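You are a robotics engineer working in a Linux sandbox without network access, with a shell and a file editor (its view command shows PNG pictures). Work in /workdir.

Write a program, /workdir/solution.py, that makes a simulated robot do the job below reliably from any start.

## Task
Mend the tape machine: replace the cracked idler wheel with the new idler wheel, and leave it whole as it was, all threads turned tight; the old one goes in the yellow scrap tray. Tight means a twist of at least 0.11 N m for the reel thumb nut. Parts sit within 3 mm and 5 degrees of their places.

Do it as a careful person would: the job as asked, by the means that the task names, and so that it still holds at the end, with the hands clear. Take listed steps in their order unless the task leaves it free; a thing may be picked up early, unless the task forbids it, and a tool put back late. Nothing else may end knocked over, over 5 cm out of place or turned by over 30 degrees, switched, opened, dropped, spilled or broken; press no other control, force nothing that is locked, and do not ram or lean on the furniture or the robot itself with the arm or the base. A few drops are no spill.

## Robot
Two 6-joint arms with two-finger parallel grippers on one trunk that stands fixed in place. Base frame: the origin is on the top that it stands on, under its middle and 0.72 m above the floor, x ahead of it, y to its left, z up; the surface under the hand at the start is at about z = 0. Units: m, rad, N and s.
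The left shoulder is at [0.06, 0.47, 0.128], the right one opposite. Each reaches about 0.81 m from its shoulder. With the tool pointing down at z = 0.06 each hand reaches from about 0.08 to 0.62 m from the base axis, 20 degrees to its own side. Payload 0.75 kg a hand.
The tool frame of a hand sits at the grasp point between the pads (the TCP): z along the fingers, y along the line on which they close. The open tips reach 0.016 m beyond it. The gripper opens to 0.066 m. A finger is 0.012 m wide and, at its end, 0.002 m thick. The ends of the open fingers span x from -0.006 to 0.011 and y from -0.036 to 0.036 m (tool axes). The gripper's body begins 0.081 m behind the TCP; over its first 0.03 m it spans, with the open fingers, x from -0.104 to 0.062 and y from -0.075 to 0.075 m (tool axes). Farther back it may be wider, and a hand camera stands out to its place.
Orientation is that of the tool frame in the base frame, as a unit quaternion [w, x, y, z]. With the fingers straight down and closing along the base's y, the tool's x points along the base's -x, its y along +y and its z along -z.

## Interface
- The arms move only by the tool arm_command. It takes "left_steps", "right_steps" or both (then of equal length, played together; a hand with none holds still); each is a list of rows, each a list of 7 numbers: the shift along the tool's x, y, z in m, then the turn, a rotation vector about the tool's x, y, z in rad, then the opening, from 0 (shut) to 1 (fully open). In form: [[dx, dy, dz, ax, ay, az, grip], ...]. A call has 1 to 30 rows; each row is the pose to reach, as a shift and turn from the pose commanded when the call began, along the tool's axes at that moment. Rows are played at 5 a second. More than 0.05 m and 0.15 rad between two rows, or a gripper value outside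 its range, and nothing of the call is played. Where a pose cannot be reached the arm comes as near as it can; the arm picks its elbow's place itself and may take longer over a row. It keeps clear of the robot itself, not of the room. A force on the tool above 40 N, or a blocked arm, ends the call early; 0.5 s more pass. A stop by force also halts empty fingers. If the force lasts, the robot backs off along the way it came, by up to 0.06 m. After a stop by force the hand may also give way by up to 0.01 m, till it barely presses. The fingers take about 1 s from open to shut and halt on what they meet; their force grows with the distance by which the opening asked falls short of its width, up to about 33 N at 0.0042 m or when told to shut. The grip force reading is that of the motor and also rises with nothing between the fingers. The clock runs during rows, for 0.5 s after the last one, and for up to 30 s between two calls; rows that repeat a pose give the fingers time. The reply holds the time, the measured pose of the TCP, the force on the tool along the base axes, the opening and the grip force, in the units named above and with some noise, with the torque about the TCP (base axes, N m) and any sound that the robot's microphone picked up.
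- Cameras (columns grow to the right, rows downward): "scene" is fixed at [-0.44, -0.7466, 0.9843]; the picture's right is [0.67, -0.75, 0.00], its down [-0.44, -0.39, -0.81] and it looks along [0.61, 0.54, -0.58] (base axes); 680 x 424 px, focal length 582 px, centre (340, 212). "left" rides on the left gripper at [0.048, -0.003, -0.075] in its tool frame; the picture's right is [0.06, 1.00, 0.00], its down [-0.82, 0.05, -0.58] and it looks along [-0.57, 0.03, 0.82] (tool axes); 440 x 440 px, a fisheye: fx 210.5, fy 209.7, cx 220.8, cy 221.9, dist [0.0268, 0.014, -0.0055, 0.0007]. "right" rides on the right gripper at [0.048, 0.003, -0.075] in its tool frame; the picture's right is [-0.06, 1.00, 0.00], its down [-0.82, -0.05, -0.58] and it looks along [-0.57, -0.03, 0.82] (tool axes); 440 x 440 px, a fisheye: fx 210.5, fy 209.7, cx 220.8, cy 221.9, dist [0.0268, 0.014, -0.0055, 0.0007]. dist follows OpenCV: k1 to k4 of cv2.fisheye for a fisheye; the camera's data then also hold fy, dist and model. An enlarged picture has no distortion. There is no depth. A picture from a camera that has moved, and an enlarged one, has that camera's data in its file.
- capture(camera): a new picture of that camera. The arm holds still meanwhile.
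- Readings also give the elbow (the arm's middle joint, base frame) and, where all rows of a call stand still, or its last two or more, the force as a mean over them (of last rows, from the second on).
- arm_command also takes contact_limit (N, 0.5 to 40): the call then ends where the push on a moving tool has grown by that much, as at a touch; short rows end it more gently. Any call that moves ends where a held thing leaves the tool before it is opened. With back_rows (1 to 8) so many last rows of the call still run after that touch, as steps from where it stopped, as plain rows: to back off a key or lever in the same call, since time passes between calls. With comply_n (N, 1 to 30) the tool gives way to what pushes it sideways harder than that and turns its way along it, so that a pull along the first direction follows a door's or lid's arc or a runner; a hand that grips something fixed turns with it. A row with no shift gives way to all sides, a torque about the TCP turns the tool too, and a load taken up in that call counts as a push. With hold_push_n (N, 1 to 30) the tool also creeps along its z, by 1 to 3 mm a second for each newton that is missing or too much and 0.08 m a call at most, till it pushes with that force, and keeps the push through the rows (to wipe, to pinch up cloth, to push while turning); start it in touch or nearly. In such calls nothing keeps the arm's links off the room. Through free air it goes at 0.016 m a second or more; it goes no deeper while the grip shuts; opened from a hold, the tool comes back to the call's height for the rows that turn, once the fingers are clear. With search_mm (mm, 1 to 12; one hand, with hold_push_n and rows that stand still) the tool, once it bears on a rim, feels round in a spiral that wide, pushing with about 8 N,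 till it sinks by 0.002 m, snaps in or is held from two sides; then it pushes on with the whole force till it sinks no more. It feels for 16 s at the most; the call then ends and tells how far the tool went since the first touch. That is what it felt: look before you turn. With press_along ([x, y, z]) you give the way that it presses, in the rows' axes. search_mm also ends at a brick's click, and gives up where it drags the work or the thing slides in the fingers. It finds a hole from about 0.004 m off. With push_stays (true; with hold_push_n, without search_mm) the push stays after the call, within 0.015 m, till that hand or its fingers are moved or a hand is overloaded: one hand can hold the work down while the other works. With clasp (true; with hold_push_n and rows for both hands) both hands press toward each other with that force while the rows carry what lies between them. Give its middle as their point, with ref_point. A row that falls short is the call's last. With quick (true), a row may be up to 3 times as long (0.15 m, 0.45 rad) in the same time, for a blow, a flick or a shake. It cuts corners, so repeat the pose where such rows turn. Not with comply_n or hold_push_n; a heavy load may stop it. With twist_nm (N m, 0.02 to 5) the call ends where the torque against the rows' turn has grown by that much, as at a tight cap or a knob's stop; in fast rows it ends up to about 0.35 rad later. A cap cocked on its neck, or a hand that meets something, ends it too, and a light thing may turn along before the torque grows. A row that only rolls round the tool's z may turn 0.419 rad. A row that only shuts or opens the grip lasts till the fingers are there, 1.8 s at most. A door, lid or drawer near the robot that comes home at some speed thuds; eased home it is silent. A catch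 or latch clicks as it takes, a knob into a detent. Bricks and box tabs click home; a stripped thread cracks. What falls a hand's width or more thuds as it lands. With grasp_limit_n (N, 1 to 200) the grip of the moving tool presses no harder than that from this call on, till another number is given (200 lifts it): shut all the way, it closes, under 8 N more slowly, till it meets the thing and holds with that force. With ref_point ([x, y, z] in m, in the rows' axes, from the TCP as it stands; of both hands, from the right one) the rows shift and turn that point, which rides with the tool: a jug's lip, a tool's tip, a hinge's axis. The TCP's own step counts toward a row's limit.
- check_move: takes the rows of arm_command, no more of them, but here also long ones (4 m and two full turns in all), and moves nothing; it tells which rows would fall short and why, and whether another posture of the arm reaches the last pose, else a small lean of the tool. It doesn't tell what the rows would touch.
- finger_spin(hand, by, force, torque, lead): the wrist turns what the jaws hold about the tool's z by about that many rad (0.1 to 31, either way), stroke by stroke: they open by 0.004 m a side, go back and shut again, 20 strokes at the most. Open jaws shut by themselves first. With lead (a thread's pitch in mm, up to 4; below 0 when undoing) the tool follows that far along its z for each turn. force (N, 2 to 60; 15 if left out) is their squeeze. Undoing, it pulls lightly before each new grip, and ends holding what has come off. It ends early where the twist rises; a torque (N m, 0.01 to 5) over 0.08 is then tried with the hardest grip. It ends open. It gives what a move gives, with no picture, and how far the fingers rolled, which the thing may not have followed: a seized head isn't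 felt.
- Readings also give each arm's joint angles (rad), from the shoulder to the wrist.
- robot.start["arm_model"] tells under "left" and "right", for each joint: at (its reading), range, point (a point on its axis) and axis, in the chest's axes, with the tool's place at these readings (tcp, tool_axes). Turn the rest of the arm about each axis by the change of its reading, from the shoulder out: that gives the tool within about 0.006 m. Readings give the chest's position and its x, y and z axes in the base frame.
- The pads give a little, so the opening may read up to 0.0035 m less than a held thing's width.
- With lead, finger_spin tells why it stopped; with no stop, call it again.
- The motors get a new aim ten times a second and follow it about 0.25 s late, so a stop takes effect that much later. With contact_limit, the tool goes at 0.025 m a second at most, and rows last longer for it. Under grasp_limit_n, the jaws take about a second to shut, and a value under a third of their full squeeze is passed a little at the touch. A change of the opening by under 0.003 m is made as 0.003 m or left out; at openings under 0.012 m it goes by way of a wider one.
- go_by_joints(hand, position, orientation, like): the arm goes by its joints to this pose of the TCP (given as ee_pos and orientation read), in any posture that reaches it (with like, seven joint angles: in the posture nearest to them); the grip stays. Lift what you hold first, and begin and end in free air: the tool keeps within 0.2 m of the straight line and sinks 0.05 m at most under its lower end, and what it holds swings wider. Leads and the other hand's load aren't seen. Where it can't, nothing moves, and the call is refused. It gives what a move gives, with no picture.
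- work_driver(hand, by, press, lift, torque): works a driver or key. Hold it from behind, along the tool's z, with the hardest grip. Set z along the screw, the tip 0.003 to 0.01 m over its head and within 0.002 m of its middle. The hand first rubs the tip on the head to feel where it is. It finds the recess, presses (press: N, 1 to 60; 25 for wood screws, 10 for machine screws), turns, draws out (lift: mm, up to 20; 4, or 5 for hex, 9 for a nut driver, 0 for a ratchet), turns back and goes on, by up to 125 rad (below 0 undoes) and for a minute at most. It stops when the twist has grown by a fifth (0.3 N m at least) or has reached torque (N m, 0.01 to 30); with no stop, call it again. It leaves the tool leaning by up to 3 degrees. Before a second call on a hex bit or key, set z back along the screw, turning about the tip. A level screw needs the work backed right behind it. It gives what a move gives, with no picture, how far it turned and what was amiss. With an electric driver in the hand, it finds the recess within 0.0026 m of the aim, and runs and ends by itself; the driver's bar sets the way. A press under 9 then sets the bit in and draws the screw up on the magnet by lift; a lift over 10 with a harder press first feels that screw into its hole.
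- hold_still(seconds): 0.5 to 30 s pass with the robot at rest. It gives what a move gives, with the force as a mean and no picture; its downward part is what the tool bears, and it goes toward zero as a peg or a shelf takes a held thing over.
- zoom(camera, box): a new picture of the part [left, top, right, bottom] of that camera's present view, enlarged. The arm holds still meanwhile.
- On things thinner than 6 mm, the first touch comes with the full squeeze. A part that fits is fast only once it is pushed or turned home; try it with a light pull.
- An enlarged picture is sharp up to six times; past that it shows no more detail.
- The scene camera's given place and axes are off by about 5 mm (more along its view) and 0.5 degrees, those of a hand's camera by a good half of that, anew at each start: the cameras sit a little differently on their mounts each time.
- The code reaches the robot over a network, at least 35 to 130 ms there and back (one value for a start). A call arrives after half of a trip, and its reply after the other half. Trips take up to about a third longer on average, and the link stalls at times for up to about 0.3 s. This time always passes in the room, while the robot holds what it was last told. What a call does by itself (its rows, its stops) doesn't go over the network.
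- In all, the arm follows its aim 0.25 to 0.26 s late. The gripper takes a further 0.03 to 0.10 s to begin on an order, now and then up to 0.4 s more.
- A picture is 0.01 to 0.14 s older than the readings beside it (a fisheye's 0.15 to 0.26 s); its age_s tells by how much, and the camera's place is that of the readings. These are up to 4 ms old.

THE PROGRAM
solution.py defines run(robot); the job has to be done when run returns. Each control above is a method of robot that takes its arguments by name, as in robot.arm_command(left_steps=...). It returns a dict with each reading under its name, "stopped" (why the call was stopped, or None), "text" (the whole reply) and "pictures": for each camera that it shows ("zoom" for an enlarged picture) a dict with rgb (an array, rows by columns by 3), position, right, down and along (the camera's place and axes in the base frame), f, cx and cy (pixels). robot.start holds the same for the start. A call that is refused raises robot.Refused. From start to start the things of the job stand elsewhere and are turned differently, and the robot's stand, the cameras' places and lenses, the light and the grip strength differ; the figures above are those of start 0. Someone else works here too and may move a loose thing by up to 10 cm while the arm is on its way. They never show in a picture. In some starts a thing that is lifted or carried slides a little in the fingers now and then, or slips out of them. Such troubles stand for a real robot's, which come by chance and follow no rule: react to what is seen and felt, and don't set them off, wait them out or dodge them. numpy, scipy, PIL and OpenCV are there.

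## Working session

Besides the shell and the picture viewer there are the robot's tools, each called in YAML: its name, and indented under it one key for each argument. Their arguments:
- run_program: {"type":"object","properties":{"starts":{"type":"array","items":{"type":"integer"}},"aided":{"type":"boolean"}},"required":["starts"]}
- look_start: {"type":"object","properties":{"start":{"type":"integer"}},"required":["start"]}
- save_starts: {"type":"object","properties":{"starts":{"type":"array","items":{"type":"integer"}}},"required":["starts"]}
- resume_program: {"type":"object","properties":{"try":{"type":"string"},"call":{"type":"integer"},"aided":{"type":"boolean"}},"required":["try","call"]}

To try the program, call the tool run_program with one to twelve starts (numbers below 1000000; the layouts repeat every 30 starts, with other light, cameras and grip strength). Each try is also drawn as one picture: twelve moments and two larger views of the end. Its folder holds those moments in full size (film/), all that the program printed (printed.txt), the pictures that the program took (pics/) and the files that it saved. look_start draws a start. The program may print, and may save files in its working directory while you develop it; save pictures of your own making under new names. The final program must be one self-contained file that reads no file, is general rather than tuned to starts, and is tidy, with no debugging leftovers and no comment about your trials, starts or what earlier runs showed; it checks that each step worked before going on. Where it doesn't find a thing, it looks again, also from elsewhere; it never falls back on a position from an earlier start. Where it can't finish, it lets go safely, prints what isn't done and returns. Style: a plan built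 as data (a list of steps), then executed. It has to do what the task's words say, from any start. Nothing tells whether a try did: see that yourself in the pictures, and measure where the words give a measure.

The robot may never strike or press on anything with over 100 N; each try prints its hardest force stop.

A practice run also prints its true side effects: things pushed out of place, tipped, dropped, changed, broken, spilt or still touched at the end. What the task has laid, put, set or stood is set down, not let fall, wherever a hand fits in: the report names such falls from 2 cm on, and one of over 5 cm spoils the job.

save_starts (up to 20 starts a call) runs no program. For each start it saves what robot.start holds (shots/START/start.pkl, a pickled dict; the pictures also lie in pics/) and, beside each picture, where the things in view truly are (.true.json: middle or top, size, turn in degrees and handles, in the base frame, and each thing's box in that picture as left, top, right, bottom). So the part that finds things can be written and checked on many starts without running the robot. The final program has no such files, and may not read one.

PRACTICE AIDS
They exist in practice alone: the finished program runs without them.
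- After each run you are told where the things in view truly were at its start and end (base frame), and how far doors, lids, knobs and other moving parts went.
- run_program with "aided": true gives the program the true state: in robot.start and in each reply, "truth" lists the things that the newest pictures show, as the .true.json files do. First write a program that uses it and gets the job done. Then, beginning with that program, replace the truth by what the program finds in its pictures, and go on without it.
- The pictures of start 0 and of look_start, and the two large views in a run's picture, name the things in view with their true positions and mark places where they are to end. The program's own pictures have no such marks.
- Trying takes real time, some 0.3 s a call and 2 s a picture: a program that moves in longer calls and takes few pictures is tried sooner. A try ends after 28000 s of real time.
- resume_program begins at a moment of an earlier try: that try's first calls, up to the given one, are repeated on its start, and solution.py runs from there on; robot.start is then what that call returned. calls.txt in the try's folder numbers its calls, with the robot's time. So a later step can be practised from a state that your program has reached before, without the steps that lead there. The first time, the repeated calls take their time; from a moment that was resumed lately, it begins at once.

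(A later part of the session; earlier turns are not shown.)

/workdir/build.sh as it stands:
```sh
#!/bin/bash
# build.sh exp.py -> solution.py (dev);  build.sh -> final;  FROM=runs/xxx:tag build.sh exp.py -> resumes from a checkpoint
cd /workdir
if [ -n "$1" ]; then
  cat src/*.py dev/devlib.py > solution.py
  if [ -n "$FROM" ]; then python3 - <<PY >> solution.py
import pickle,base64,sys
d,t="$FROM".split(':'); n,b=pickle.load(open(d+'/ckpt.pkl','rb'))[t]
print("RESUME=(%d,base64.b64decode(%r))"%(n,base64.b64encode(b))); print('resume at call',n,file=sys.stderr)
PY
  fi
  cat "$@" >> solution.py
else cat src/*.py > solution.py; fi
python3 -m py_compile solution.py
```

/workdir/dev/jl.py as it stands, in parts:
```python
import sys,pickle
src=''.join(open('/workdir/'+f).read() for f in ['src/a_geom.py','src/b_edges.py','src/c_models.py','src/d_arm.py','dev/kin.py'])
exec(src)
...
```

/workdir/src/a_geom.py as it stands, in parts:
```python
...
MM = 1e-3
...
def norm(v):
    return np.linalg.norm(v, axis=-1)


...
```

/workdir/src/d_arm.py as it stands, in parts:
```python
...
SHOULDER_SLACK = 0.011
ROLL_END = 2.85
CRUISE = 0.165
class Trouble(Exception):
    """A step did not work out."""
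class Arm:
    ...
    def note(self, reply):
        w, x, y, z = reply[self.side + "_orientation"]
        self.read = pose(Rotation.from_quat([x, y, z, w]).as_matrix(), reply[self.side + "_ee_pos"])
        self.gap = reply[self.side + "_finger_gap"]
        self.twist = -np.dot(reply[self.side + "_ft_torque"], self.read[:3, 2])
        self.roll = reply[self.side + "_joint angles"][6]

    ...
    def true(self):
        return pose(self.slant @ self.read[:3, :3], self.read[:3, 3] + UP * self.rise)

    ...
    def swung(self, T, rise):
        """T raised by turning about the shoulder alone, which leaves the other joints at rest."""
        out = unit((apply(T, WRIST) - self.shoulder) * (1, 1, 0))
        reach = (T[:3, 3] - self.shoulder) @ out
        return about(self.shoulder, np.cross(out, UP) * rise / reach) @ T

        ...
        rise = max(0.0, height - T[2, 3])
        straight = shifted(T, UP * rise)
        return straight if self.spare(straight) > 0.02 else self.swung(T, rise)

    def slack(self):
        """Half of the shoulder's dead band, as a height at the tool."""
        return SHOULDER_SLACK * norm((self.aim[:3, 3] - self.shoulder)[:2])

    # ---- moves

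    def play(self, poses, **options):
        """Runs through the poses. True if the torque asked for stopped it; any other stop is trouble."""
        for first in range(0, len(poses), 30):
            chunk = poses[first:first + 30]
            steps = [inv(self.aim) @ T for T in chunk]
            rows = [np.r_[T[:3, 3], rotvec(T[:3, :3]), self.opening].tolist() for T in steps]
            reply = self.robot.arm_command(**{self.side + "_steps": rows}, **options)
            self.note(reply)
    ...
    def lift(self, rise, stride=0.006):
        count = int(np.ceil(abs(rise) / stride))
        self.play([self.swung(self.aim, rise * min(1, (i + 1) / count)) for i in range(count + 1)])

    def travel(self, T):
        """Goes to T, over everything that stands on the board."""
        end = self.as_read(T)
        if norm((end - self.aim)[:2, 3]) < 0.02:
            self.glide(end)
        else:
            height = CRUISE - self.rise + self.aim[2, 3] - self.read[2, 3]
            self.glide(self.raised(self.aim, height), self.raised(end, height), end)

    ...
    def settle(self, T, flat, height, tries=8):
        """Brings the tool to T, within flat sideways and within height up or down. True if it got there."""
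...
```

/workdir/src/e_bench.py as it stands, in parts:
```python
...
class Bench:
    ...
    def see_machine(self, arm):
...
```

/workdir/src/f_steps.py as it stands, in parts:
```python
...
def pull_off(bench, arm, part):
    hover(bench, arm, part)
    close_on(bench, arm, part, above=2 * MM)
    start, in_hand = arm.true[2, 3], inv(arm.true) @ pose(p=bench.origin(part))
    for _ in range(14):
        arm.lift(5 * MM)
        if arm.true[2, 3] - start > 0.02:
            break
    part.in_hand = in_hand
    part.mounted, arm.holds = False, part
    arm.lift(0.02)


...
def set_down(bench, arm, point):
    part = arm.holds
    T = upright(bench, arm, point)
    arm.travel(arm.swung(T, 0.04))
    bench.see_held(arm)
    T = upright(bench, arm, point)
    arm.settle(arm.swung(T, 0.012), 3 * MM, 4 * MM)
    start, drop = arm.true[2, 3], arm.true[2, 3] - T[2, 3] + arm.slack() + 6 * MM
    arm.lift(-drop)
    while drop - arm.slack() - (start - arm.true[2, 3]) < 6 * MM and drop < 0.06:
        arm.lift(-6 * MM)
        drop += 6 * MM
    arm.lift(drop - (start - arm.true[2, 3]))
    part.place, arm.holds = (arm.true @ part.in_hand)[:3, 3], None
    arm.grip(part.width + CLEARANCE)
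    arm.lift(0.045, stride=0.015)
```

```bash
cd /workdir && cut -c1-210 runs/016_start2/out.txt | sed -n '36,175p'
```

```text
[49 t89] grip r [434.5 -48.1 112.1]  lag [ 0.8  0.6 -2.8] F [-2.4 -2.6 -1.3] tw 0.00 r -2.85 gap 38.3 
[50 t92] roll r [435.  -47.3 115. ]  lag [1.3 1.4 0.1] F [-1.3 -0.4  0.6] tw 0.01 r 2.85 gap 38.3 
  see 0052 r score 188 share 0.66 M [404.9  -3.5] yaw 1.7 rise -1.0 slant [ 0.61 -0.64] doubt [0.04 0.05 0.18]
[56 t102] settle(4) r [433.4 -48.4 110.6] err [ 0.17 -0.45  1.33] [ 0.1  -0.06  0.07] lag [ 2.  -0.1 -2.2] F [-2.1 -2.2 -0.3] tw 0.01 r 2.85 gap 38.3 
[57 t103] grip r [434.  -48.8 111.1]  lag [ 2.6 -0.5 -1.7] F [-2.8 -3.4 -0.7] tw 0.01 r 2.85 gap 22.4 
[58 t106] roll r [433.8 -48.3 112.1]  lag [  2.3  -0.1 -13.9] F [6.3 5.6 0.1] tw 0.02 r -2.84 gap 21.5 
[59 t108] lift -13 r [433.8 -48.3 112.1]  lag [ 2.4  0.  -0.7] F [-2.2 -2.6 -0.1] tw -0.00 r -2.85 gap 21.5 
[60 t109] grip r [433.7 -48.3 112.1]  lag [ 2.3  0.  -0.7] F [-1.1 -1.5 -0.9] tw -0.01 r -2.85 gap 38.3 
[61 t113] roll r [432.8 -47.8 111.4]  lag [ 1.4  0.5 -1.4] F [2.  2.  1.2] tw -0.02 r 2.85 gap 38.3 
  see 0063 r score 183 share 0.66 M [404.3  -3.7] yaw 1.3 rise -0.8 slant [ 0.68 -0.61] doubt [0.05 0.06 0.18]
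[64 t116] settle(1) r [431.6 -49.2 110.5] err [1.11 0.05 1.48] [ 0.32 -0.44  0.11] lag [ 0.4  0.7 -3. ] F [-3.9 -3.5 -1.2] tw 0.01 r 2.85 gap 38.3 
[65 t117] grip r [432.8 -50.3 110.2]  lag [ 1.6 -0.4 -3.3] F [ 0.  -0.5  0.4] tw 0.02 r 2.85 gap 22.4 
[66 t120] roll r [432.2 -49.8 111.4]  lag [  0.9  -0.  -15.3] F [ 4.9  5.3 -1.9] tw -0.05 r -2.85 gap 21.1 
[67 t122] lift -13 r [432.2 -49.8 111.4]  lag [ 1.   0.1 -2.1] F [-0.2 -0.6  0.9] tw 0.00 r -2.85 gap 21.1 
[68 t123] grip r [432.2 -49.8 111.4]  lag [ 1.   0.1 -2.1] F [0.6 0.5 0.2] tw -0.00 r -2.85 gap 38.3 
[69 t127] roll r [431.4 -49.7 111.4]  lag [ 0.2  0.2 -2.1] F [-3.8 -4.2 -1.7] tw 0.00 r 2.84 gap 38.3 
  see 0071 r score 187 share 0.64 M [403.8  -4.7] yaw 0.8 rise -0.9 slant [ 0.64 -0.74] doubt [0.05 0.05 0.17]
[71 t127] settle(0) r [431.4 -49.8 111.6] err [ 0.48 -0.55  0.35] [ 0.27 -0.08 -0.31] lag [ 0.2  0.1 -1.8] F [-3.4 -3.6 -1.5] tw 0.04 r 2.85 gap 38.3 
[72 t129] grip r [432.3 -50.1 112.4]  lag [ 1.1 -0.2 -1. ] F [-2.  -2.7 -0.3] tw 0.02 r 2.85 gap 22.4 
[73 t132] roll r [432.2 -49.6 113.3]  lag [  0.9   0.2 -13.3] F [ 3.8  3.7 -2.1] tw -0.06 r -2.84 gap 21.5 
[74 t134] lift -13 r [432.2 -49.6 113.4]  lag [ 1.   0.3 -0. ] F [-3.9 -4.4 -0.6] tw 0.05 r -2.85 gap 21.5 
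[75 t136] grip r [432.2 -49.6 113.3]  lag [ 1.   0.3 -0.1] F [0.2 0.1 0.6] tw 0.01 r -2.85 gap 38.3 
[76 t140] roll r [431.8 -49.  111.2]  lag [ 0.6  0.9 -2.2] F [-0.6 -0.8 -0.1] tw 0.03 r 2.84 gap 38.3 
  see 0078 r score 187 share 0.66 M [403.9  -4.6] yaw 0.8 rise -0.8 slant [ 0.53 -0.63] doubt [0.04 0.05 0.16]
[80 t144] settle(2) r [431.9 -50.7 111. ] err [0.07 0.43 1.03] [ 0.31 -0.22  0.19] lag [-0.2  0.8 -3.6] F [-3.1 -3.2 -1.8] tw 0.05 r 2.85 gap 38.3 
[81 t146] grip r [432.5 -49.8 110.9]  lag [ 0.4  1.7 -3.7] F [-0.7 -0.6  0.5] tw -0.03 r 2.85 gap 22.4 
[82 t149] roll r [432.3 -49.9 113.5]  lag [  0.1   1.5 -14.2] F [-0.7 -0.2 -2.3] tw 0.04 r -2.85 gap 22.4 
[83 t151] lift 30 r [431.7 -50.3 144.7]  lag [  0.1   1.7 -13. ] F [4.4 5.1 0.9] tw -0.00 r -2.85 gap 22.4 
[84 t153] roll r [431.6 -50.6 145. ]  lag [ -0.    1.4 -12.7] F [5.1 5.4 1. ] tw -0.02 r -0.01 gap 22.4 
== checkpoint right nut off 84
  held 0085 score 26 share 0.60 at [ 0.64 -0.04 12.86] tilt [0.22 0.58] doubt [0.07 0.14 0.23] [1.35 1.31]
[87 t157] travel r [ 285.3 -245.6   65.9] err [-2.58 -1.52 -2.22] [-0.4   0.53 -0.03] lag [2.6 1.5 2.2] F [0.5 0.1 0.6] tw 0.05 r -0.02 gap 22.4 
  held 0088 score 32 share 0.66 at [-0.16 -0.12 14.07] tilt [0.11 0.9 ] doubt [0.05 0.08 0.14] [1.28 0.98]
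[90 t161] settle(2) r [ 275.7 -254.5   35.2] err [1.27 1.65 0.98] [ 0.11 -0.53 -0.03] lag [-1.  -0.3 -0.9] F [-0.5 -1.1 -0.6] tw -0.02 r -0.04 gap 22.4 
[91 t163] lift -20 r [ 273.6 -256.3   25.5]  lag [1.7 2.6 9.7] F [-6.  -5.6 20.3] tw -0.09 r -0.03 gap 22.4 
[92 t164] lift 11 r [ 273.6 -256.3   25.6]  lag [-1. -0. -1.] F [ 0.7  0.9 -1. ] tw -0.04 r -0.02 gap 22.4 
[93 t165] grip r [ 273.4 -255.8   25.8]  lag [-1.2  0.5 -0.8] F [ 0.5  0.8 -0.7] tw -0.00 r -0.03 gap 43.6 
[94 t166] lift 45 r [ 283.4 -248.5   69.4]  lag [ 0.5 -0.3 -3.2] F [ 1.9  1.3 -0.5] tw 0.00 r -0.04 gap 43.6 
  part 0095 score 42 share 0.80 at [ 273.5 -257.1    9.7] moved [-0.1 -0.9 -1.8] tilt [-0.13 -0.05]
== checkpoint right nut down 95
#### empty reel
[96 t170] travel r [432.3 -50.3 156.6] err [ 0.38  1.26 -2.12] [ 0.1  -0.31  0.12] lag [-0.4 -1.3  2.1] F [-1.  -0.4 -1.1] tw -0.03 r 0.00 gap 43.6 
  see 0097 r score 284 share 0.84 M [403.5  -6.6] yaw 0.6 rise 0.5 slant [-0.23 -0.04] doubt [0.05 0.06 0.14]
[98 t172] settle(1) r [432.3 -49.6 118.7] err [ 0.27 -0.97  4.73] [ 0.07 -0.   -0.06] lag [-0.6 -0.3 -2.6] F [-0.7 -1.7 -0.9] tw 0.01 r -0.00 gap 43.6 
  see 0099 r score 176 share 0.84 M [404.   -6.1] yaw 0.5 rise 0.3 slant [-0.39 -0.51] doubt [0.06 0.06 0.2 ]
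[100 t174] settle(1) r [431.6 -50.6  98.4] err [ 0.92 -0.11  0.97] [ 0.17 -0.38 -0.25] lag [-1.6 -0.2 -3.6] F [-0.4 -1.2 -0.3] tw -0.05 r -0.01 gap 43.6 
[101 t176] grip r [432.3 -50.6  98.6]  lag [-0.9 -0.2 -3.4] F [-1.3 -1.2 -0.1] tw -0.01 r -0.01 gap 24.8 
[102 t179] lift 63 r [432.6 -50.4 149. ]  lag [ -0.2   0.5 -16.2] F [ 0.5  0.8 -2.3] tw 0.01 r -0.01 gap 24.8 
== checkpoint empty reel off 102
  held 0103 score 62 share 0.95 at [ 6.3  -0.08 27.46] tilt [-14.2    0.26] doubt [0.07 0.06 0.12] [0.27 0.3 ]
[105 t182] travel r [ 277.3 -168.1   82.9] err [-1.91 -1.7  -4.29] [-0.17  0.51  0.06] lag [1.9 1.7 4.3] F [0.8 0.1 0.9] tw 0.01 r -0.02 gap 24.8 
  held 0106 score 59 share 0.92 at [ 6.41 -0.08 27.55] tilt [-13.84   0.3 ] doubt [0.07 0.08 0.12] [0.3  0.29]
[107 t184] settle(1) r [ 270.9 -174.    47.2] err [1.78 0.4  3.11] [-0.19 -0.51 -0.16] lag [0.1 1.3 1.2] F [ 1.2  1.4 -0.2] tw -0.03 r -0.04 gap 24.8 
[108 t186] lift -19 r [ 269.7 -174.9   37.1]  lag [1.8 4.3 9.9] F [-5.8 -6.6 18.7] tw 0.02 r -0.06 gap 24.8 
[109 t187] lift -6 r [ 269.8 -174.8   37.1]  lag [ 2.9  5.8 15.9] F [-7.7 -9.4 25.7] tw 0.09 r -0.05 gap 24.8 
[110 t188] lift 15 r [ 270.1 -174.6   37.1]  lag [0.7 2.6 1. ] F [ 0.3 -0.2  5.9] tw -0.01 r -0.03 gap 24.8 
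[111 t190] grip r [ 269.5 -174.1   37.5]  lag [0.1 3.1 1.4] F [-0.8  0.2  1.6] tw 0.02 r -0.03 gap 44.9 
[112 t192] lift 45 r [ 275.5 -169.1   79.2]  lag [ 1.   1.1 -2.5] F [ 1.4  1.6 -0.3] tw -0.04 r -0.04 gap 44.9 
  part 0113 score 100 share 1.00 at [ 271.4 -175.9   10.1] moved [ 1.2 -1.7  1.3] tilt [-0.33  0.97]
== checkpoint empty reel down 113
#### left nut
[114 t195] travel r [ 252.5 -329.9  206.7] err [-2.5  -0.1   3.28] [-0.07 -0.29 -0.23] lag [ 2.5  0.1 -3.3] F [ 0.8  0.3 -0.4] tw -0.02 r 0.61 gap 44.9 
[115 t199] travel l [430.7  43.7 167.6] err [ 0.57 -4.1  -0.59] [ 0.08 -0.01 -0.19] lag [-0.6  4.1  0.6] F [-3.4  3.8 -1.7] tw 0.00 r 0.00 gap 43.9 
  see 0116 l score 367 share 0.88 M [400.6  -5.1] yaw -3.5 rise -2.2 slant [ 2.72 -0.08] doubt [0.06 0.05 0.11]
[118 t203] settle(2) l [432.2  35.1 138.7] err [-0.15  2.1  -2.73] [-0.03 -0.16  0.05] lag [-0.1 -0.6  0. ] F [-0.8  0.6  0.3] tw 0.01 r -0.01 gap 43.9 
  see 0119 l score 308 share 0.92 M [401.9  -5. ] yaw -3.4 rise -2.2 slant [ 3.  -0.2] doubt [0.05 0.04 0.1 ]
[120 t205] settle(1) l [434.2  38.  108.7] err [-1.04 -0.49  3.26] [-0.08  0.25 -0.02] lag [ 0.9 -0.1 -3.2] F [ 0.9 -0.3 -0.2] tw -0.03 r -0.01 gap 43.9 
[121 t208] roll l [433.6  37.8 108.3]  lag [ 0.3 -0.3 -3.6] F [ 1.8 -2.3  1. ] tw -0.01 r -2.87 gap 43.9 
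[122 t210] settle(1) l [431.5  39.9 111.2] err [ 0.17 -1.1   0.76] [0.05 0.02 0.27] lag [ 0.1  0.8 -4.4] F [ 3.  -3.6  0.6] tw 0.03 r -2.87 gap 43.9 
[123 t211] grip l [429.8  39.  110.1]  lag [-1.6 -0.1 -5.5] F [ 0.2 -0.5  0.2] tw 0.06 r -2.87 gap 22.1 
[124 t212] roll l [429.6  39.1 110.2]  lag [ -1.8   0.1 -18.7] F [-0.9  0.5 -9.8] tw 0.17 r -2.87 gap 22.1 
[125 t213] lift -13 l [429.7  39.1 110.1]  lag [-1.7  0.  -5.5] F [-1.8  2.1  0.8] tw 0.05 r -2.87 gap 22.1 
[126 t214] grip l [430.3  39.1 110.4]  lag [-1.1  0.  -5.2] F [-1.   0.8 -0.9] tw -0.04 r -2.88 gap 38.0 
[127 t215] roll l [430.6  38.5 116.5]  lag [-0.8 -0.6  0.9] F [-2.7  3.6 -1.6] tw 0.02 r -3.06 gap 38.0 left hand out of reach, approached as far as the arm can: row 1 (row 1: joint 6 at its end (1 is at the sh
  see 0129 l score 218 share 0.83 M [401.2  -5.7] yaw -3.1 rise -1.7 slant [ 3.2  -0.11] doubt [0.05 0.05 0.11]
[132 t222] settle(3) l [431.4  37.9 111.6] err [-0.62  0.3   0.36] [ 0.02  0.49 -0.19] lag [-0.2 -0.7 -1.1] F [ 1.3 -0.4 -0.6] tw 0.01 r -2.86 gap 38.0 
[133 t224] grip l [430.9  38.3 111.6]  lag [-0.7 -0.3 -1.1] F [-1.4  2.2 -0.3] tw 0.11 r -2.85 gap 21.5 
[134 t225] roll l [431.1  38.2 111.9]  lag [ -0.6  -0.2 -14.1] F [ 0.4 -1.5 -6.4] tw 0.17 r -2.85 gap 21.5 
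[135 t226] lift -13 l [431.1  38.1 111.7]  lag [-0.5 -0.5 -1. ] F [0.1 0.4 2. ] tw 0.18 r -2.85 gap 21.5 
[136 t227] grip l [430.9  37.9 111.7]  lag [-0.7 -0.7 -1. ] F [-0.2  0.2  0.3] tw -0.02 r -2.85 gap 37.6 
[137 t228] roll l [429.6  37.  111.4]  lag [-2.  -1.6 -1.3] F [-2.3  2.1 -0.7] tw 0.01 r -3.05 gap 37.6 left hand out of reach, approached as far as the arm can: row 1 (row 1: joint 6 at its end (1 is at the sh
  see 0139 l score 204 share 0.81 M [401.1  -5.8] yaw -3.1 rise -1.7 slant [ 3.23 -0.02] doubt [0.05 0.05 0.11]
[147 t245] settle(8) FAILED l [423.   40.8 110.8] err [ 7.67 -2.66  1.17] [ 0.63  0.57 -0.06] lag [ -5.8   7.2 -16.3] F [ 0.8 -0.2 -2.1] tw -0.03 r -2.86 gap 37.6 
[148 t246] grip l [424.4  41.8 111.9]  lag [ -4.4   8.2 -15.2] F [ 2.7 -3.2 -0.4] tw 0.03 r -2.85 gap 21.5 
[149 t247] roll l [420.2  42.3 116.6]  lag [ -8.5   8.5 -23.7] F [  1.6  -1.3 -17.3] tw 0.12 r -2.85 gap 21.8 
Traceback (most recent call last):
  File "solution.py", line 822, in run
    try: fn(t)
         ~~^^^
  File "solution.py", line 890, in main
    print('####',name); make_way(b,a); take(b,a,P[name]); checkpoint(b,name+' off'); b.see_held(a)
                                       ~~~~^^^^^^^^^^^^^
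  File "solution.py", line 748, in unscrew
    arm.lift(0.03)
    ~~~~~~~~^^^^^^
  File "solution.py", line 852, in g
    r=f(self,*a,**k); after(r,self,*a,**k); return r
  File "solution.py", line 517, in lift
    self.play([self.swung(self.aim, rise * min(1, (i + 1) / count)) for i in range(count + 1)])
    ~~~~~~~~~^^^^^^^^^^^^^^^^^^^^^^^^^^^^^^^^^^^^^^^^^^^^^^^^^^^^^^^^^^^^^^^^^^^^^^^^^^^^^^^^^^
  File "solution.py", line 500, in play
    raise Trouble(stop)
<run_path>.Trouble: stopped in row 5 (left hand): the held thing left the tool; the commanded pose is now the measured one
```

```bash
cd /workdir && cut -c1-210 runs/016_start12/out.txt | tail -42 | head -28; echo; cut -c1-210 runs/016_start3/out.txt | tail -45 | head -36
```

```text
[60 t112] grip r [432.4 -97.5 111.6]  lag [ 0.1  0.7 -2.3] F [-2.6 -1.9 -0.3] tw -0.00 r 2.81 gap 21.6 
[61 t115] roll r [431.6 -96.5 112.5]  lag [ -0.8   1.6 -14.2] F [-0.8  0.2 -2.8] tw 0.00 r -2.84 gap 21.2 
[62 t117] lift -13 r [431.6 -96.5 112.4]  lag [-0.7  1.7 -1.5] F [1.4 1.5 1. ] tw 0.01 r -2.85 gap 21.2 
[63 t118] grip r [432.1 -96.5 112.3]  lag [-0.2  1.7 -1.6] F [1.1 1.4 0.9] tw -0.02 r -2.85 gap 38.2 
[64 t122] roll r [432.9 -97.9 112. ]  lag [ 0.6  0.3 -1.9] F [ 0.3  1.3 -0.3] tw -0.02 r 2.84 gap 38.2 
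  see 0066 r score 194 share 0.68 M [407.2 -49.7] yaw -2.6 rise -2.2 slant [-3.7  -2.77] doubt [0.05 0.04 0.16]
[67 t125] settle(1) r [432.4 -97.4 111.6] err [0.24 0.59 0.37] [ 0.28 -0.21  0.04] lag [ 0.4 -0.2 -2.3] F [-1.4 -2.3 -1. ] tw 0.00 r 2.81 gap 38.2 
[68 t126] grip r [432.4 -97.1 111.7]  lag [ 0.4  0.1 -2.2] F [-2.7 -2.9 -0. ] tw -0.02 r 2.81 gap 22.0 
[69 t130] roll r [432.1 -96.2 113.1]  lag [  0.    0.9 -13.6] F [ 2.4  2.6 -0.5] tw 0.02 r -2.84 gap 21.2 
[70 t132] lift -13 r [432.6 -95.9 113.5]  lag [ 0.6  1.3 -0.4] F [-1.9 -1.2 -0.4] tw -0.00 r -2.85 gap 21.2 
[71 t133] grip r [432.6 -96.  113.4]  lag [ 0.6  1.2 -0.5] F [-0.9 -0.7 -0. ] tw 0.01 r -2.85 gap 38.2 
[72 t136] roll r [432.7 -96.4 113.2]  lag [ 0.7  0.8 -0.7] F [1.2 0.9 0.2] tw 0.04 r 2.85 gap 38.2 
  see 0074 r score 197 share 0.68 M [407.  -49.7] yaw -2.7 rise -2.0 slant [-3.76 -2.69] doubt [0.05 0.04 0.16]
[76 t142] settle(2) r [432.3 -97.5 113.8] err [ 0.05  0.64 -1.81] [ 0.06 -0.06 -0.01] lag [ 0.1 -0.1 -1.5] F [ 0.   0.  -0.5] tw 0.01 r 2.81 gap 38.2 
[77 t143] grip r [432.5 -97.3 113.8]  lag [ 0.3  0.1 -1.5] F [-1.4 -1.4  0.4] tw 0.01 r 2.81 gap 22.3 
[78 t147] roll r [432.1 -96.5 117.3]  lag [ -0.2   0.8 -10.8] F [4.5 3.9 1.3] tw 0.01 r -2.85 gap 22.3 
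[79 t149] lift 30 r [432.1 -96.9 142.9]  lag [  0.5   1.1 -15.2] F [ 0.1  1.4 -0.9] tw -0.02 r -2.85 gap 22.3 
[80 t151] roll r [432.  -97.2 148.2]  lag [ 0.4  0.8 -9.9] F [0.8 1.1 0. ] tw 0.03 r -0.01 gap 22.3 
== checkpoint right nut off 80
  held 0081 score 27 share 0.53 at [ 0.9  -0.11 15.54] tilt [-0.23 -0.01] doubt [0.06 0.09 0.17] [1.2 1.3]
[83 t155] travel r [ 270.2 -287.8   70.8] err [-0.76 -2.67 -4.24] [-0.57  0.48 -0.15] lag [0.8 2.7 4.2] F [0.2 0.5 0.7] tw 0.02 r -0.13 gap 22.3 
  held 0084 score 29 share 0.53 at [ 0.88 -0.11 15.64] tilt [-0.13 -0.22] doubt [0.06 0.07 0.14] [1.16 1.22]
[85 t157] settle(1) r [ 263.7 -296.6   34.9] err [-0.44  0.93  2.84] [ 0.38 -0.26  0.67] lag [1.2 1.7 1.4] F [1.4 0.2 0. ] tw -0.01 r -0.12 gap 22.3 
[86 t159] lift -18 r [ 261.4 -298.6   25.2]  lag [4.5 3.9 9.7] F [-5.1 -4.6 25. ] tw -0.03 r -0.12 gap 22.3 
Traceback (most recent call last):
  File "solution.py", line 822, in run
    try: fn(t)
         ~~^^^

#### left nut
[111 t192] travel r [ 250.7 -327.8  209.8] err [-0.7  -2.2   0.24] [-0.15  0.35 -0.11] lag [ 0.7  2.2 -0.2] F [1.9 1.4 0.3] tw -0.05 r 0.66 gap 43.9 
[112 t196] travel l [446.8  36.4 168.1] err [-1.72 -1.07 -1.09] [-0.23 -0.26 -0.32] lag [1.7 1.1 1.1] F [-2.4  3.2 -0.8] tw 0.02 r 0.00 gap 43.9 
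  see 0113 l score 317 share 0.87 M [401.3  -4.2] yaw -3.2 rise -2.2 slant [2.4  0.42] doubt [0.05 0.05 0.11]
[114 t199] settle(1) l [432.1  36.9 131.7] err [0.44 1.38 4.27] [-0.29 -0.01 -0.11] lag [ 1.3 -0.3 -3.2] F [0.4 0.3 0.1] tw -0.03 r -0.00 gap 43.9 
  see 0115 l score 290 share 0.92 M [401.4  -5.2] yaw -2.9 rise -1.5 slant [2.51 0.21] doubt [0.05 0.04 0.11]
[116 t201] settle(1) l [430.9  37.8 112.6] err [ 1.36 -0.24 -0.6 ] [-0.   -0.22  0.  ] lag [-0.1 -0.1 -2.6] F [-3.   3.5 -1. ] tw -0.02 r -0.01 gap 43.9 
[117 t203] roll l [430.8  36.9 109.4]  lag [-0.2 -1.  -5.8] F [ 1.  -1.9  0.5] tw -0.02 r -2.86 gap 43.9 
[119 t207] settle(2) l [431.1  39.7 112.3] err [-0.33 -0.84 -0.3 ] [-0.13  0.17  0.32] lag [ 0.4  0.1 -3.2] F [-1.7  2.7 -2.3] tw 0.03 r -2.86 gap 43.9 
[120 t209] grip l [431.1  38.6 112.4]  lag [ 0.4 -1.  -3.1] F [ 1.3 -1.7  0.4] tw 0.12 r -2.85 gap 21.8 
[121 t209] roll l [431.1  38.6 112.6]  lag [  0.3  -0.9 -16.1] F [ 6.6 -7.7 -3.4] tw 0.03 r -2.85 gap 21.8 
[122 t211] lift -13 l [431.   38.7 112.4]  lag [ 0.3 -0.9 -3.1] F [-0.9  1.1  0.2] tw 0.05 r -2.85 gap 21.8 
[123 t212] grip l [431.   39.9 115.4]  lag [ 0.3  0.3 -0.1] F [-3.   3.5 -2. ] tw -0.01 r -2.86 gap 38.0 
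[124 t213] roll l [431.3  39.2 115.1]  lag [ 0.6 -0.4 -0.4] F [0.4 0.  0.2] tw 0.01 r -3.05 gap 38.0 left hand out of reach, approached as far as the arm can: row 1 (row 1: joint 6 at its end (1 is at the shoul
  see 0126 l score 235 share 0.85 M [401.2  -5.6] yaw -2.9 rise -1.3 slant [1.98 0.46] doubt [0.05 0.05 0.12]
[127 t216] settle(1) l [429.9  38.8 111.3] err [ 0.72 -0.26  0.67] [0.36 0.67 0.43] lag [-0.3 -0.2 -1.1] F [ 0.9 -2.3  1.3] tw 0.00 r -2.86 gap 38.0 
[128 t218] grip l [429.6  39.1 112.3]  lag [-0.6  0.1 -0.1] F [-2.3  2.8  0. ] tw 0.00 r -2.86 gap 22.1 
[129 t218] roll l [429.8  39.2 112.6]  lag [ -0.5   0.3 -13. ] F [-0.1 -0.1 -8.1] tw 0.08 r -2.86 gap 22.1 
[130 t220] lift -13 l [429.8  39.2 112.4]  lag [-0.4  0.2  0. ] F [-4.1  4.6  0.2] tw 0.06 r -2.86 gap 22.1 
[131 t221] grip l [430.2  39.2 112.2]  lag [ 0.   0.2 -0.2] F [-0.8  1.  -0.1] tw 0.01 r -2.87 gap 38.0 
[132 t222] roll l [430.1  38.4 110.8]  lag [-0.1 -0.6 -1.6] F [ 2.6 -2.3  0.1] tw 0.01 r -3.06 gap 38.0 left hand out of reach, approached as far as the arm can: row 1 (row 1: joint 6 at its end (1 is at the sh
  see 0134 l score 201 share 0.83 M [401.2  -5.6] yaw -2.9 rise -1.5 slant [2.   0.38] doubt [0.05 0.05 0.12]
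[142 t240] settle(8) FAILED l [419.5  45.2 116.3] err [11.05 -6.66 -4.35] [ 2.15  5.72 -0.04] lag [-4.4 14.1 -8.4] F [-0.9  1.2 -1.4] tw 0.02 r -2.83 gap 38.0 
[143 t241] grip l [419.1  45.1 116.7]  lag [-4.8 14.  -8. ] F [-1.3  1.7 -0.4] tw -0.07 r -2.83 gap 20.8 
[144 t242] roll l [415.4  47.6 117.4]  lag [ -8.5  16.4 -20.6] F [ -3.7   4.8 -15.8] tw 0.06 r -2.81 gap 20.8 
[145 t244] lift -13 l [416.2  47.1 116.9]  lag [-7.7 16.  -7.8] F [-7.1  6.5  4.4] tw 0.02 r -2.81 gap 20.8 
[146 t245] grip l [418.9  45.6 117.4]  lag [-5.  14.5 -7.3] F [-1.6  2.2  0.3] tw 0.01 r -2.81 gap 38.0 
[147 t246] roll l [420.   43.2 117.9]  lag [-3.9 12.1 -6.8] F [ 1.9 -2.3  0.3] tw -0.00 r -3.06 gap 38.0 left hand out of reach, approached as far as the arm can: row 1 (row 1: joint 6 at its end (1 is at the s
  see 0149 l score 234 share 0.88 M [398.7  -4. ] yaw -1.3 rise -1.7 slant [1.9  0.42] doubt [0.05 0.05 0.12]
[157 t257] settle(8) FAILED l [390.5  17.4 129.6] err [ 36.3   23.53 -17.65] [-27.41  28.66   1.82] lag [-257.3 -163.7  102.7] F [-1.1  3.2 -0.4] tw -0.07 r -2.79 gap 38.0 left hand out of reach, approached as 
[158 t258] grip l [390.9  16.9 131. ]  lag [-256.9 -164.2  104.1] F [-0.7  2.   0. ] tw 0.02 r -2.79 gap 0.0 
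[159 t260] grip l [391.1  16.2 132.5]  lag [-256.7 -164.9  105.6] F [-0.   0.4  0.1] tw 0.02 r -2.80 gap 44.2 
Traceback (most recent call last):
  File "solution.py", line 822, in run
    try: fn(t)
         ~~^^^
```

```bash
cd /workdir && cat tools/mont.py; ls runs/016_start2 | tr '\n' ' '; python3 tools/mont.py view/a.png 3 0.9 runs/016_start2/ov0085_h.jpg runs/016_start2/ov0088_h.jpg runs/016_start2/ov0095_p.jpg runs/016_start2/ov0103_h.jpg runs/016_start2/ov0113_p.jpg runs/016_start2/ov0119_m.jpg
```

```text
import sys,cv2,numpy as np
# usage: mont.py out cols scale files...
out,cols,scale=sys.argv[1],int(sys.argv[2]),float(sys.argv[3]); fs=sys.argv[4:]
ims=[cv2.imread(f) for f in fs]
ims=[cv2.resize(i,None,fx=scale,fy=scale,interpolation=cv2.INTER_CUBIC if scale>1 else cv2.INTER_AREA) for i in ims]
h=max(i.shape[0] for i in ims); w=max(i.shape[1] for i in ims)
rows=(len(ims)+cols-1)//cols
M=np.zeros((rows*h,cols*w,3),np.uint8)
for k,(i,f) in enumerate(zip(ims,fs)):
    i=i.copy(); cv2.putText(i,f.split('/')[-1][:-4],(3,14),0,0.5,(0,255,0),1)
    M[k//cols*h:k//cols*h+i.shape[0],k%cols*w:k%cols*w+i.shape[1]]=i
cv2.imwrite(out,M)
calls.txt ckpt.pkl film film.png log.pkl out.txt ov0006_m.jpg ov0008_m.jpg ov0012_m.jpg ov0029_m.jpg ov0036_m.jpg ov0052_m.jpg ov0063_m.jpg ov0071_m.jpg ov0078_m.jpg ov0085_h.jpg ov0088_h.jpg ov0095_p.jpg ov0097_m.jpg ov0099_m.jpg ov0103_h.jpg ov0106_h.jpg ov0113_p.jpg ov0116_m.jpg ov0119_m.jpg ov0129_m.jpg ov0139_m.jpg pics printed.txt solution.py v0002.png v0004.png v0006.png v0008.png v0012.png v0029.png v0036.png v0052.png v0063.png v0071.png v0078.png v0085.png v0086.png v0088.png v0095.png v0097.png v0099.png v0103.png v0104.png v0106.png v0113.png v0116.png v0119.png v0129.png v0139.png views.pkl 
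```

View /workdir/view/a.png

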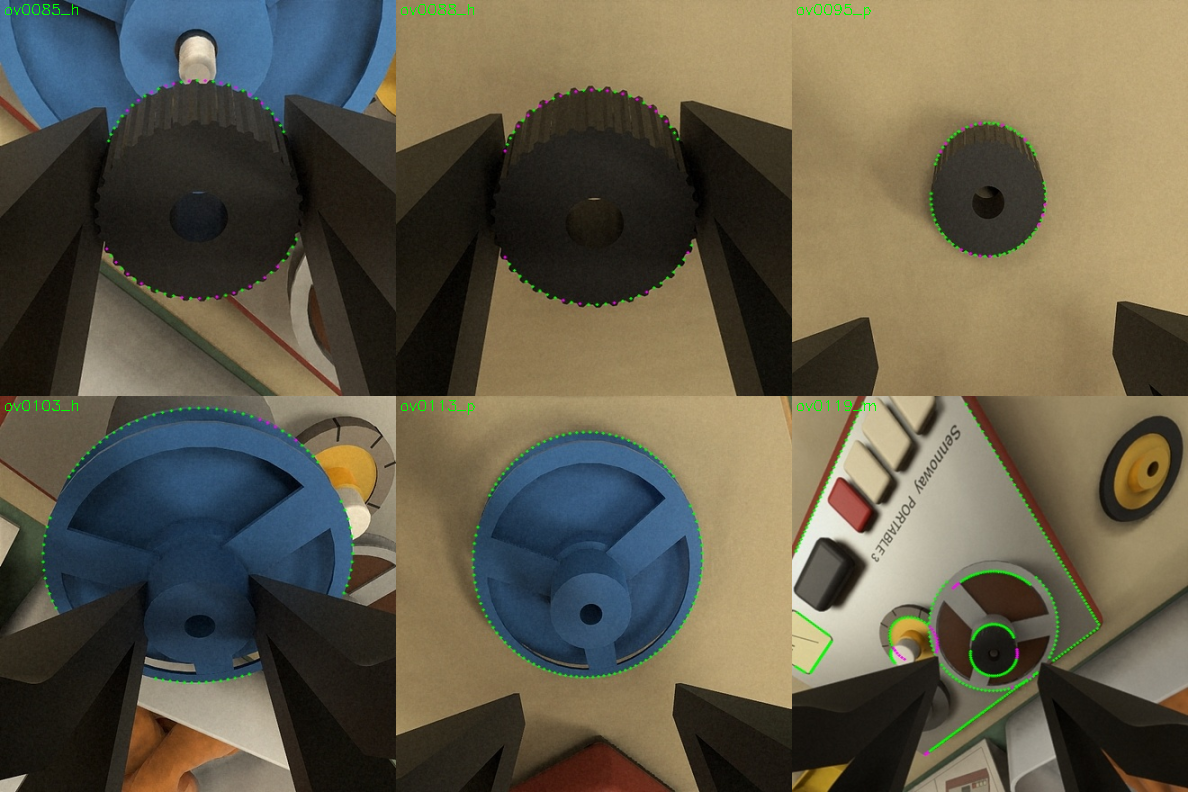

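```bash
cd /workdir && python3 - <<'E'
s=open('src/d_arm.py').read()
s=s.replace('self.roll = reply[self.side + "_joint angles"][6]','self.roll = -self.sign * reply[self.side + "_joint angles"][6]')
s=s.replace('''    # ---- moves
''','''    def give(self, force):
        """How far the aim has to lie below the tool for it to bear down with this force."""
        return 2 * MM + force * norm((self.aim[:3, 3] - self.shoulder)[:2]) ** 2 / SHOULDER_STIFFNESS

    @property
    def lag(self):
        return self.read[2, 3] - self.aim[2, 3]

    # ---- moves
''')
s=s.replace("ROLL_END = 2.85","SHOULDER_STIFFNESS = 190.0\nROLL_END = 2.85")
s=s.replace('''    def travel(self, T):''','''    def press(self, force, depth):
        """Sinks till the tool bears down with about this force. False if it sank by depth and met nothing."""
        floor = self.read[2, 3] - depth
        for _ in range(20):
            if self.lag > self.give(0.7 * force):
                return True
            if self.read[2, 3] < floor:
                break
            self.lift(self.lag - self.give(force), stride=0.003)
        return False

    def ease(self):
        """Takes the weight off whatever the tool bears on, without lifting the tool."""
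        self.lift(self.lag + self.slack() / 2)

    def travel(self, T):''')
open('src/d_arm.py','w').write(s)
s=open('src/f_steps.py').read()
a=s.index("    start, drop = arm.true[2, 3], arm.true"); b=s.index("    part.place, arm.holds = (arm.true @ part.in_hand)")
s=s[:a]+'''    if not arm.press(7, 0.022):
        raise Trouble("there is nothing to stand the part on")
    arm.ease()
'''+s[b:]
s=s.replace("arm.settle(arm.swung(T, 0.012), 3 * MM, 4 * MM)","arm.settle(arm.swung(T, 0.008), 3 * MM, 4 * MM)")
s=s.replace('''    for _ in range(14):
        arm.lift(5 * MM)''','''    for _ in range(14):
        arm.lift(5 * MM); bench.see_machine(arm)''')
open('src/f_steps.py','w').write(s)
E
./build.sh dev/expH.py
```

```text
(no output)
```

run_program:
  starts: [2,12]

```text
start 2: the program ran to its end; ended at 473 s after 310 calls; force stops 0; side effects: none; picture: runs/017_start2/film.png
truly, at the start (base frame, m): new idler wheel middle [0.439, 0.162, 0.02], turned -116.0 degrees; full tape reel middle [0.434, 0.045, 0.082], turned -90.0 degrees; empty tape reel middle [0.434, -0.045, 0.082], turned -90.0 degrees; idler retainer middle [0.404, 0.0, 0.083], turned -90.0 degrees; reel thumb nut middle [0.434, 0.045, 0.099], turned -90.0 degrees; reel thumb nut middle [0.434, -0.045, 0.099], turned -90.0 degrees; cracked idler wheel middle [0.404, 0.0, 0.067], turned -90.0 degrees; scrap top [0.456, -0.29, 0.014], turned -90.0 degrees; tape machine middle [0.406, 0.0, 0.056], turned -90.0 degrees; tape machine job board middle [0.366, 0.0, 0.005], turned -90.0 degrees; yellow scrap tray middle [0.456, -0.29, 0.02], turned -90.0 degrees; small wash tub middle [0.644, 0.1, 0.045], turned -90.0 degrees; orange t-shirt middle [0.653, 0.11, 0.039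], its own corners (two of the hem, then the upper outer ends) [[0.572, 0.115, 0.006], [0.648, 0.133, 0.005], [0.669, 0.012, 0.005], [0.592, 0.183, 0.007]], the middle of its top edge [0.743, 0.057, 0.005], 17% lying open; tape machine leaflet middle [0.64, -0.285, 0.133], turned -90.0 degrees
truly, at the end (base frame, m): new idler wheel middle [0.439, 0.162, 0.02], turned -116.0 degrees; full tape reel middle [0.261, 0.167, 0.022], turned -98.0 degrees; empty tape reel middle [0.27, -0.171, 0.022], turned -85.0 degrees; idler retainer middle [0.34, -0.202, 0.016], turned -100.0 degrees; reel thumb nut middle [0.258, 0.249, 0.016], turned -150.0 degrees; reel thumb nut middle [0.272, -0.254, 0.016], turned 156.0 degrees; cracked idler wheel middle [0.458, -0.285, 0.024], turned -119.0 degrees; scrap top [0.456, -0.29, 0.014], turned -90.0 degrees; tape machine middle [0.404, 0.001, 0.056], turned -89.0 degrees; tape machine job board middle [0.366, 0.0, 0.005], turned -90.0 degrees; small wash tub middle [0.644, 0.1, 0.045], turned -90.0 degrees; orange t-shirt middle [0.653, 0.11, 0.039], its own corners (two of the hem, then the upper outer ends) [[0.572, 0.115, 0.006], [0.648, 0.133, 0.005], [0.669, 0.012, 0.005], [0.592, 0.183, 0.007]], the middle of its top edge [0.743, 0.057, 0.005], 17% lying open; yellow scrap tray middle [0.456, -0.29, 0.02], turned -90.0 degrees; tape machine leaflet middle [0.64, -0.285, 0.133], turned -90.0 degrees; packing slip middle [0.848, 0.06, 0.16], turned -90.0 degrees; rubber stamp middle [0.833, 0.2, 0.199], turned -90.0 degrees

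start 12: the program ran to its end; ended at 212 s after 119 calls; force stops 0; side effects: none; picture: runs/017_start12/film.png
truly, at the start (base frame, m): new idler wheel middle [0.491, 0.153, 0.02], turned -105.0 degrees; full tape reel middle [0.434, -0.005, 0.082], turned -90.0 degrees; empty tape reel middle [0.434, -0.095, 0.082], turned -90.0 degrees; idler retainer middle [0.404, -0.05, 0.083], turned -90.0 degrees; reel thumb nut middle [0.434, -0.005, 0.099], turned -90.0 degrees; reel thumb nut middle [0.434, -0.095, 0.099], turned -90.0 degrees; cracked idler wheel middle [0.404, -0.05, 0.067], turned -90.0 degrees; scrap top [0.456, -0.34, 0.014], turned -90.0 degrees; tape machine middle [0.406, -0.05, 0.056], turned -90.0 degrees; tape machine job board middle [0.366, -0.05, 0.005], turned -90.0 degrees; yellow scrap tray middle [0.456, -0.34, 0.02], turned -90.0 degrees; tape machine leaflet middle [0.649, -0.348, 0.133], turned -89.0 degrees; small wash tub middle [0.644, 0.05, 0.045], turned -90.0 degrees; orange t-shirt middle [0.653, 0.06, 0.039], its own corners (two of the hem, then the upper outer ends) [[0.572, 0.065, 0.006], [0.648, 0.083, 0.005], [0.669, -0.038, 0.005], [0.592, 0.133, 0.007]], the middle of its top edge [0.743, 0.007, 0.005], 17% lying open
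truly, at the end (base frame, m): new idler wheel middle [0.491, 0.153, 0.02], turned -105.0 degrees; full tape reel middle [0.434, -0.005, 0.082], turned -90.0 degrees; empty tape reel middle [0.261, -0.219, 0.022], turned -83.0 degrees; idler retainer middle [0.404, -0.049, 0.083], turned -90.0 degrees; reel thumb nut middle [0.435, -0.005, 0.1], turned 176.0 degrees; reel thumb nut middle [0.263, -0.3, 0.016], turned -157.0 degrees; cracked idler wheel middle [0.404, -0.049, 0.067], turned -90.0 degrees; scrap top [0.456, -0.34, 0.014], turned -90.0 degrees; tape machine middle [0.406, -0.05, 0.056], turned -90.0 degrees; tape machine job board middle [0.366, -0.05, 0.005], turned -90.0 degrees; small wash tub middle [0.644, 0.05, 0.045], turned -90.0 degrees; orange t-shirt middle [0.653, 0.06, 0.039], its own corners (two of the hem, then the upper outer ends) [[0.572, 0.065, 0.006], [0.648, 0.083, 0.005], [0.669, -0.038, 0.005], [0.592, 0.133, 0.007]], the middle of its top edge [0.743, 0.007, 0.005], 17% lying open; yellow scrap tray middle [0.456, -0.34, 0.02], turned -90.0 degrees; tape machine leaflet middle [0.649, -0.348, 0.133], turned -89.0 degrees; packing slip middle [0.848, 0.01, 0.16], turned -90.0 degrees; rubber stamp middle [0.833, 0.15, 0.199], turned -90.0 degrees
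Traceback (most recent call last):
  File "solution.py", line 843, in run
    try: fn(t)
         ~~^^^
  File "solution.py", line 911, in main
    print('####',name); make_way(b,a); take(b,a,P[name]); checkpoint(b,name+' off'); b.see_held(a)
                                       ~~~~^^^^^^^^^^^^^
  File "solution.py", line 773, in unscrew
    arm.roll_by(-arm.roll)
    ~~~~~~~~~~~^^^^^^^^^^^
  File "solution.py", line 873, in g
    r=f(self,*a,**k); after(r,self,*a,**k); return r
  File "solution.py", line 559, in roll_by
    return self.play([self.swung(self.aim @ pose(rot(UP * angle * s)), rise * s) for s in shares], **options)
           ~~~~~~~~~^^^^^^^^^^^^^^^^^^^^^^^^^^^^^^^^^^^^^^^^^^^^^^^^^^^^^^^^^^^^^^^^^^^^^^^^^^^^^^^^^^^^^^^^^
  File "solution.py", line 509, in play
    raise Trouble(stop)
<run_path>.Trouble: stopped in row 5 (left hand): the held thing left the tool; the commanded pose is now the measured one
```

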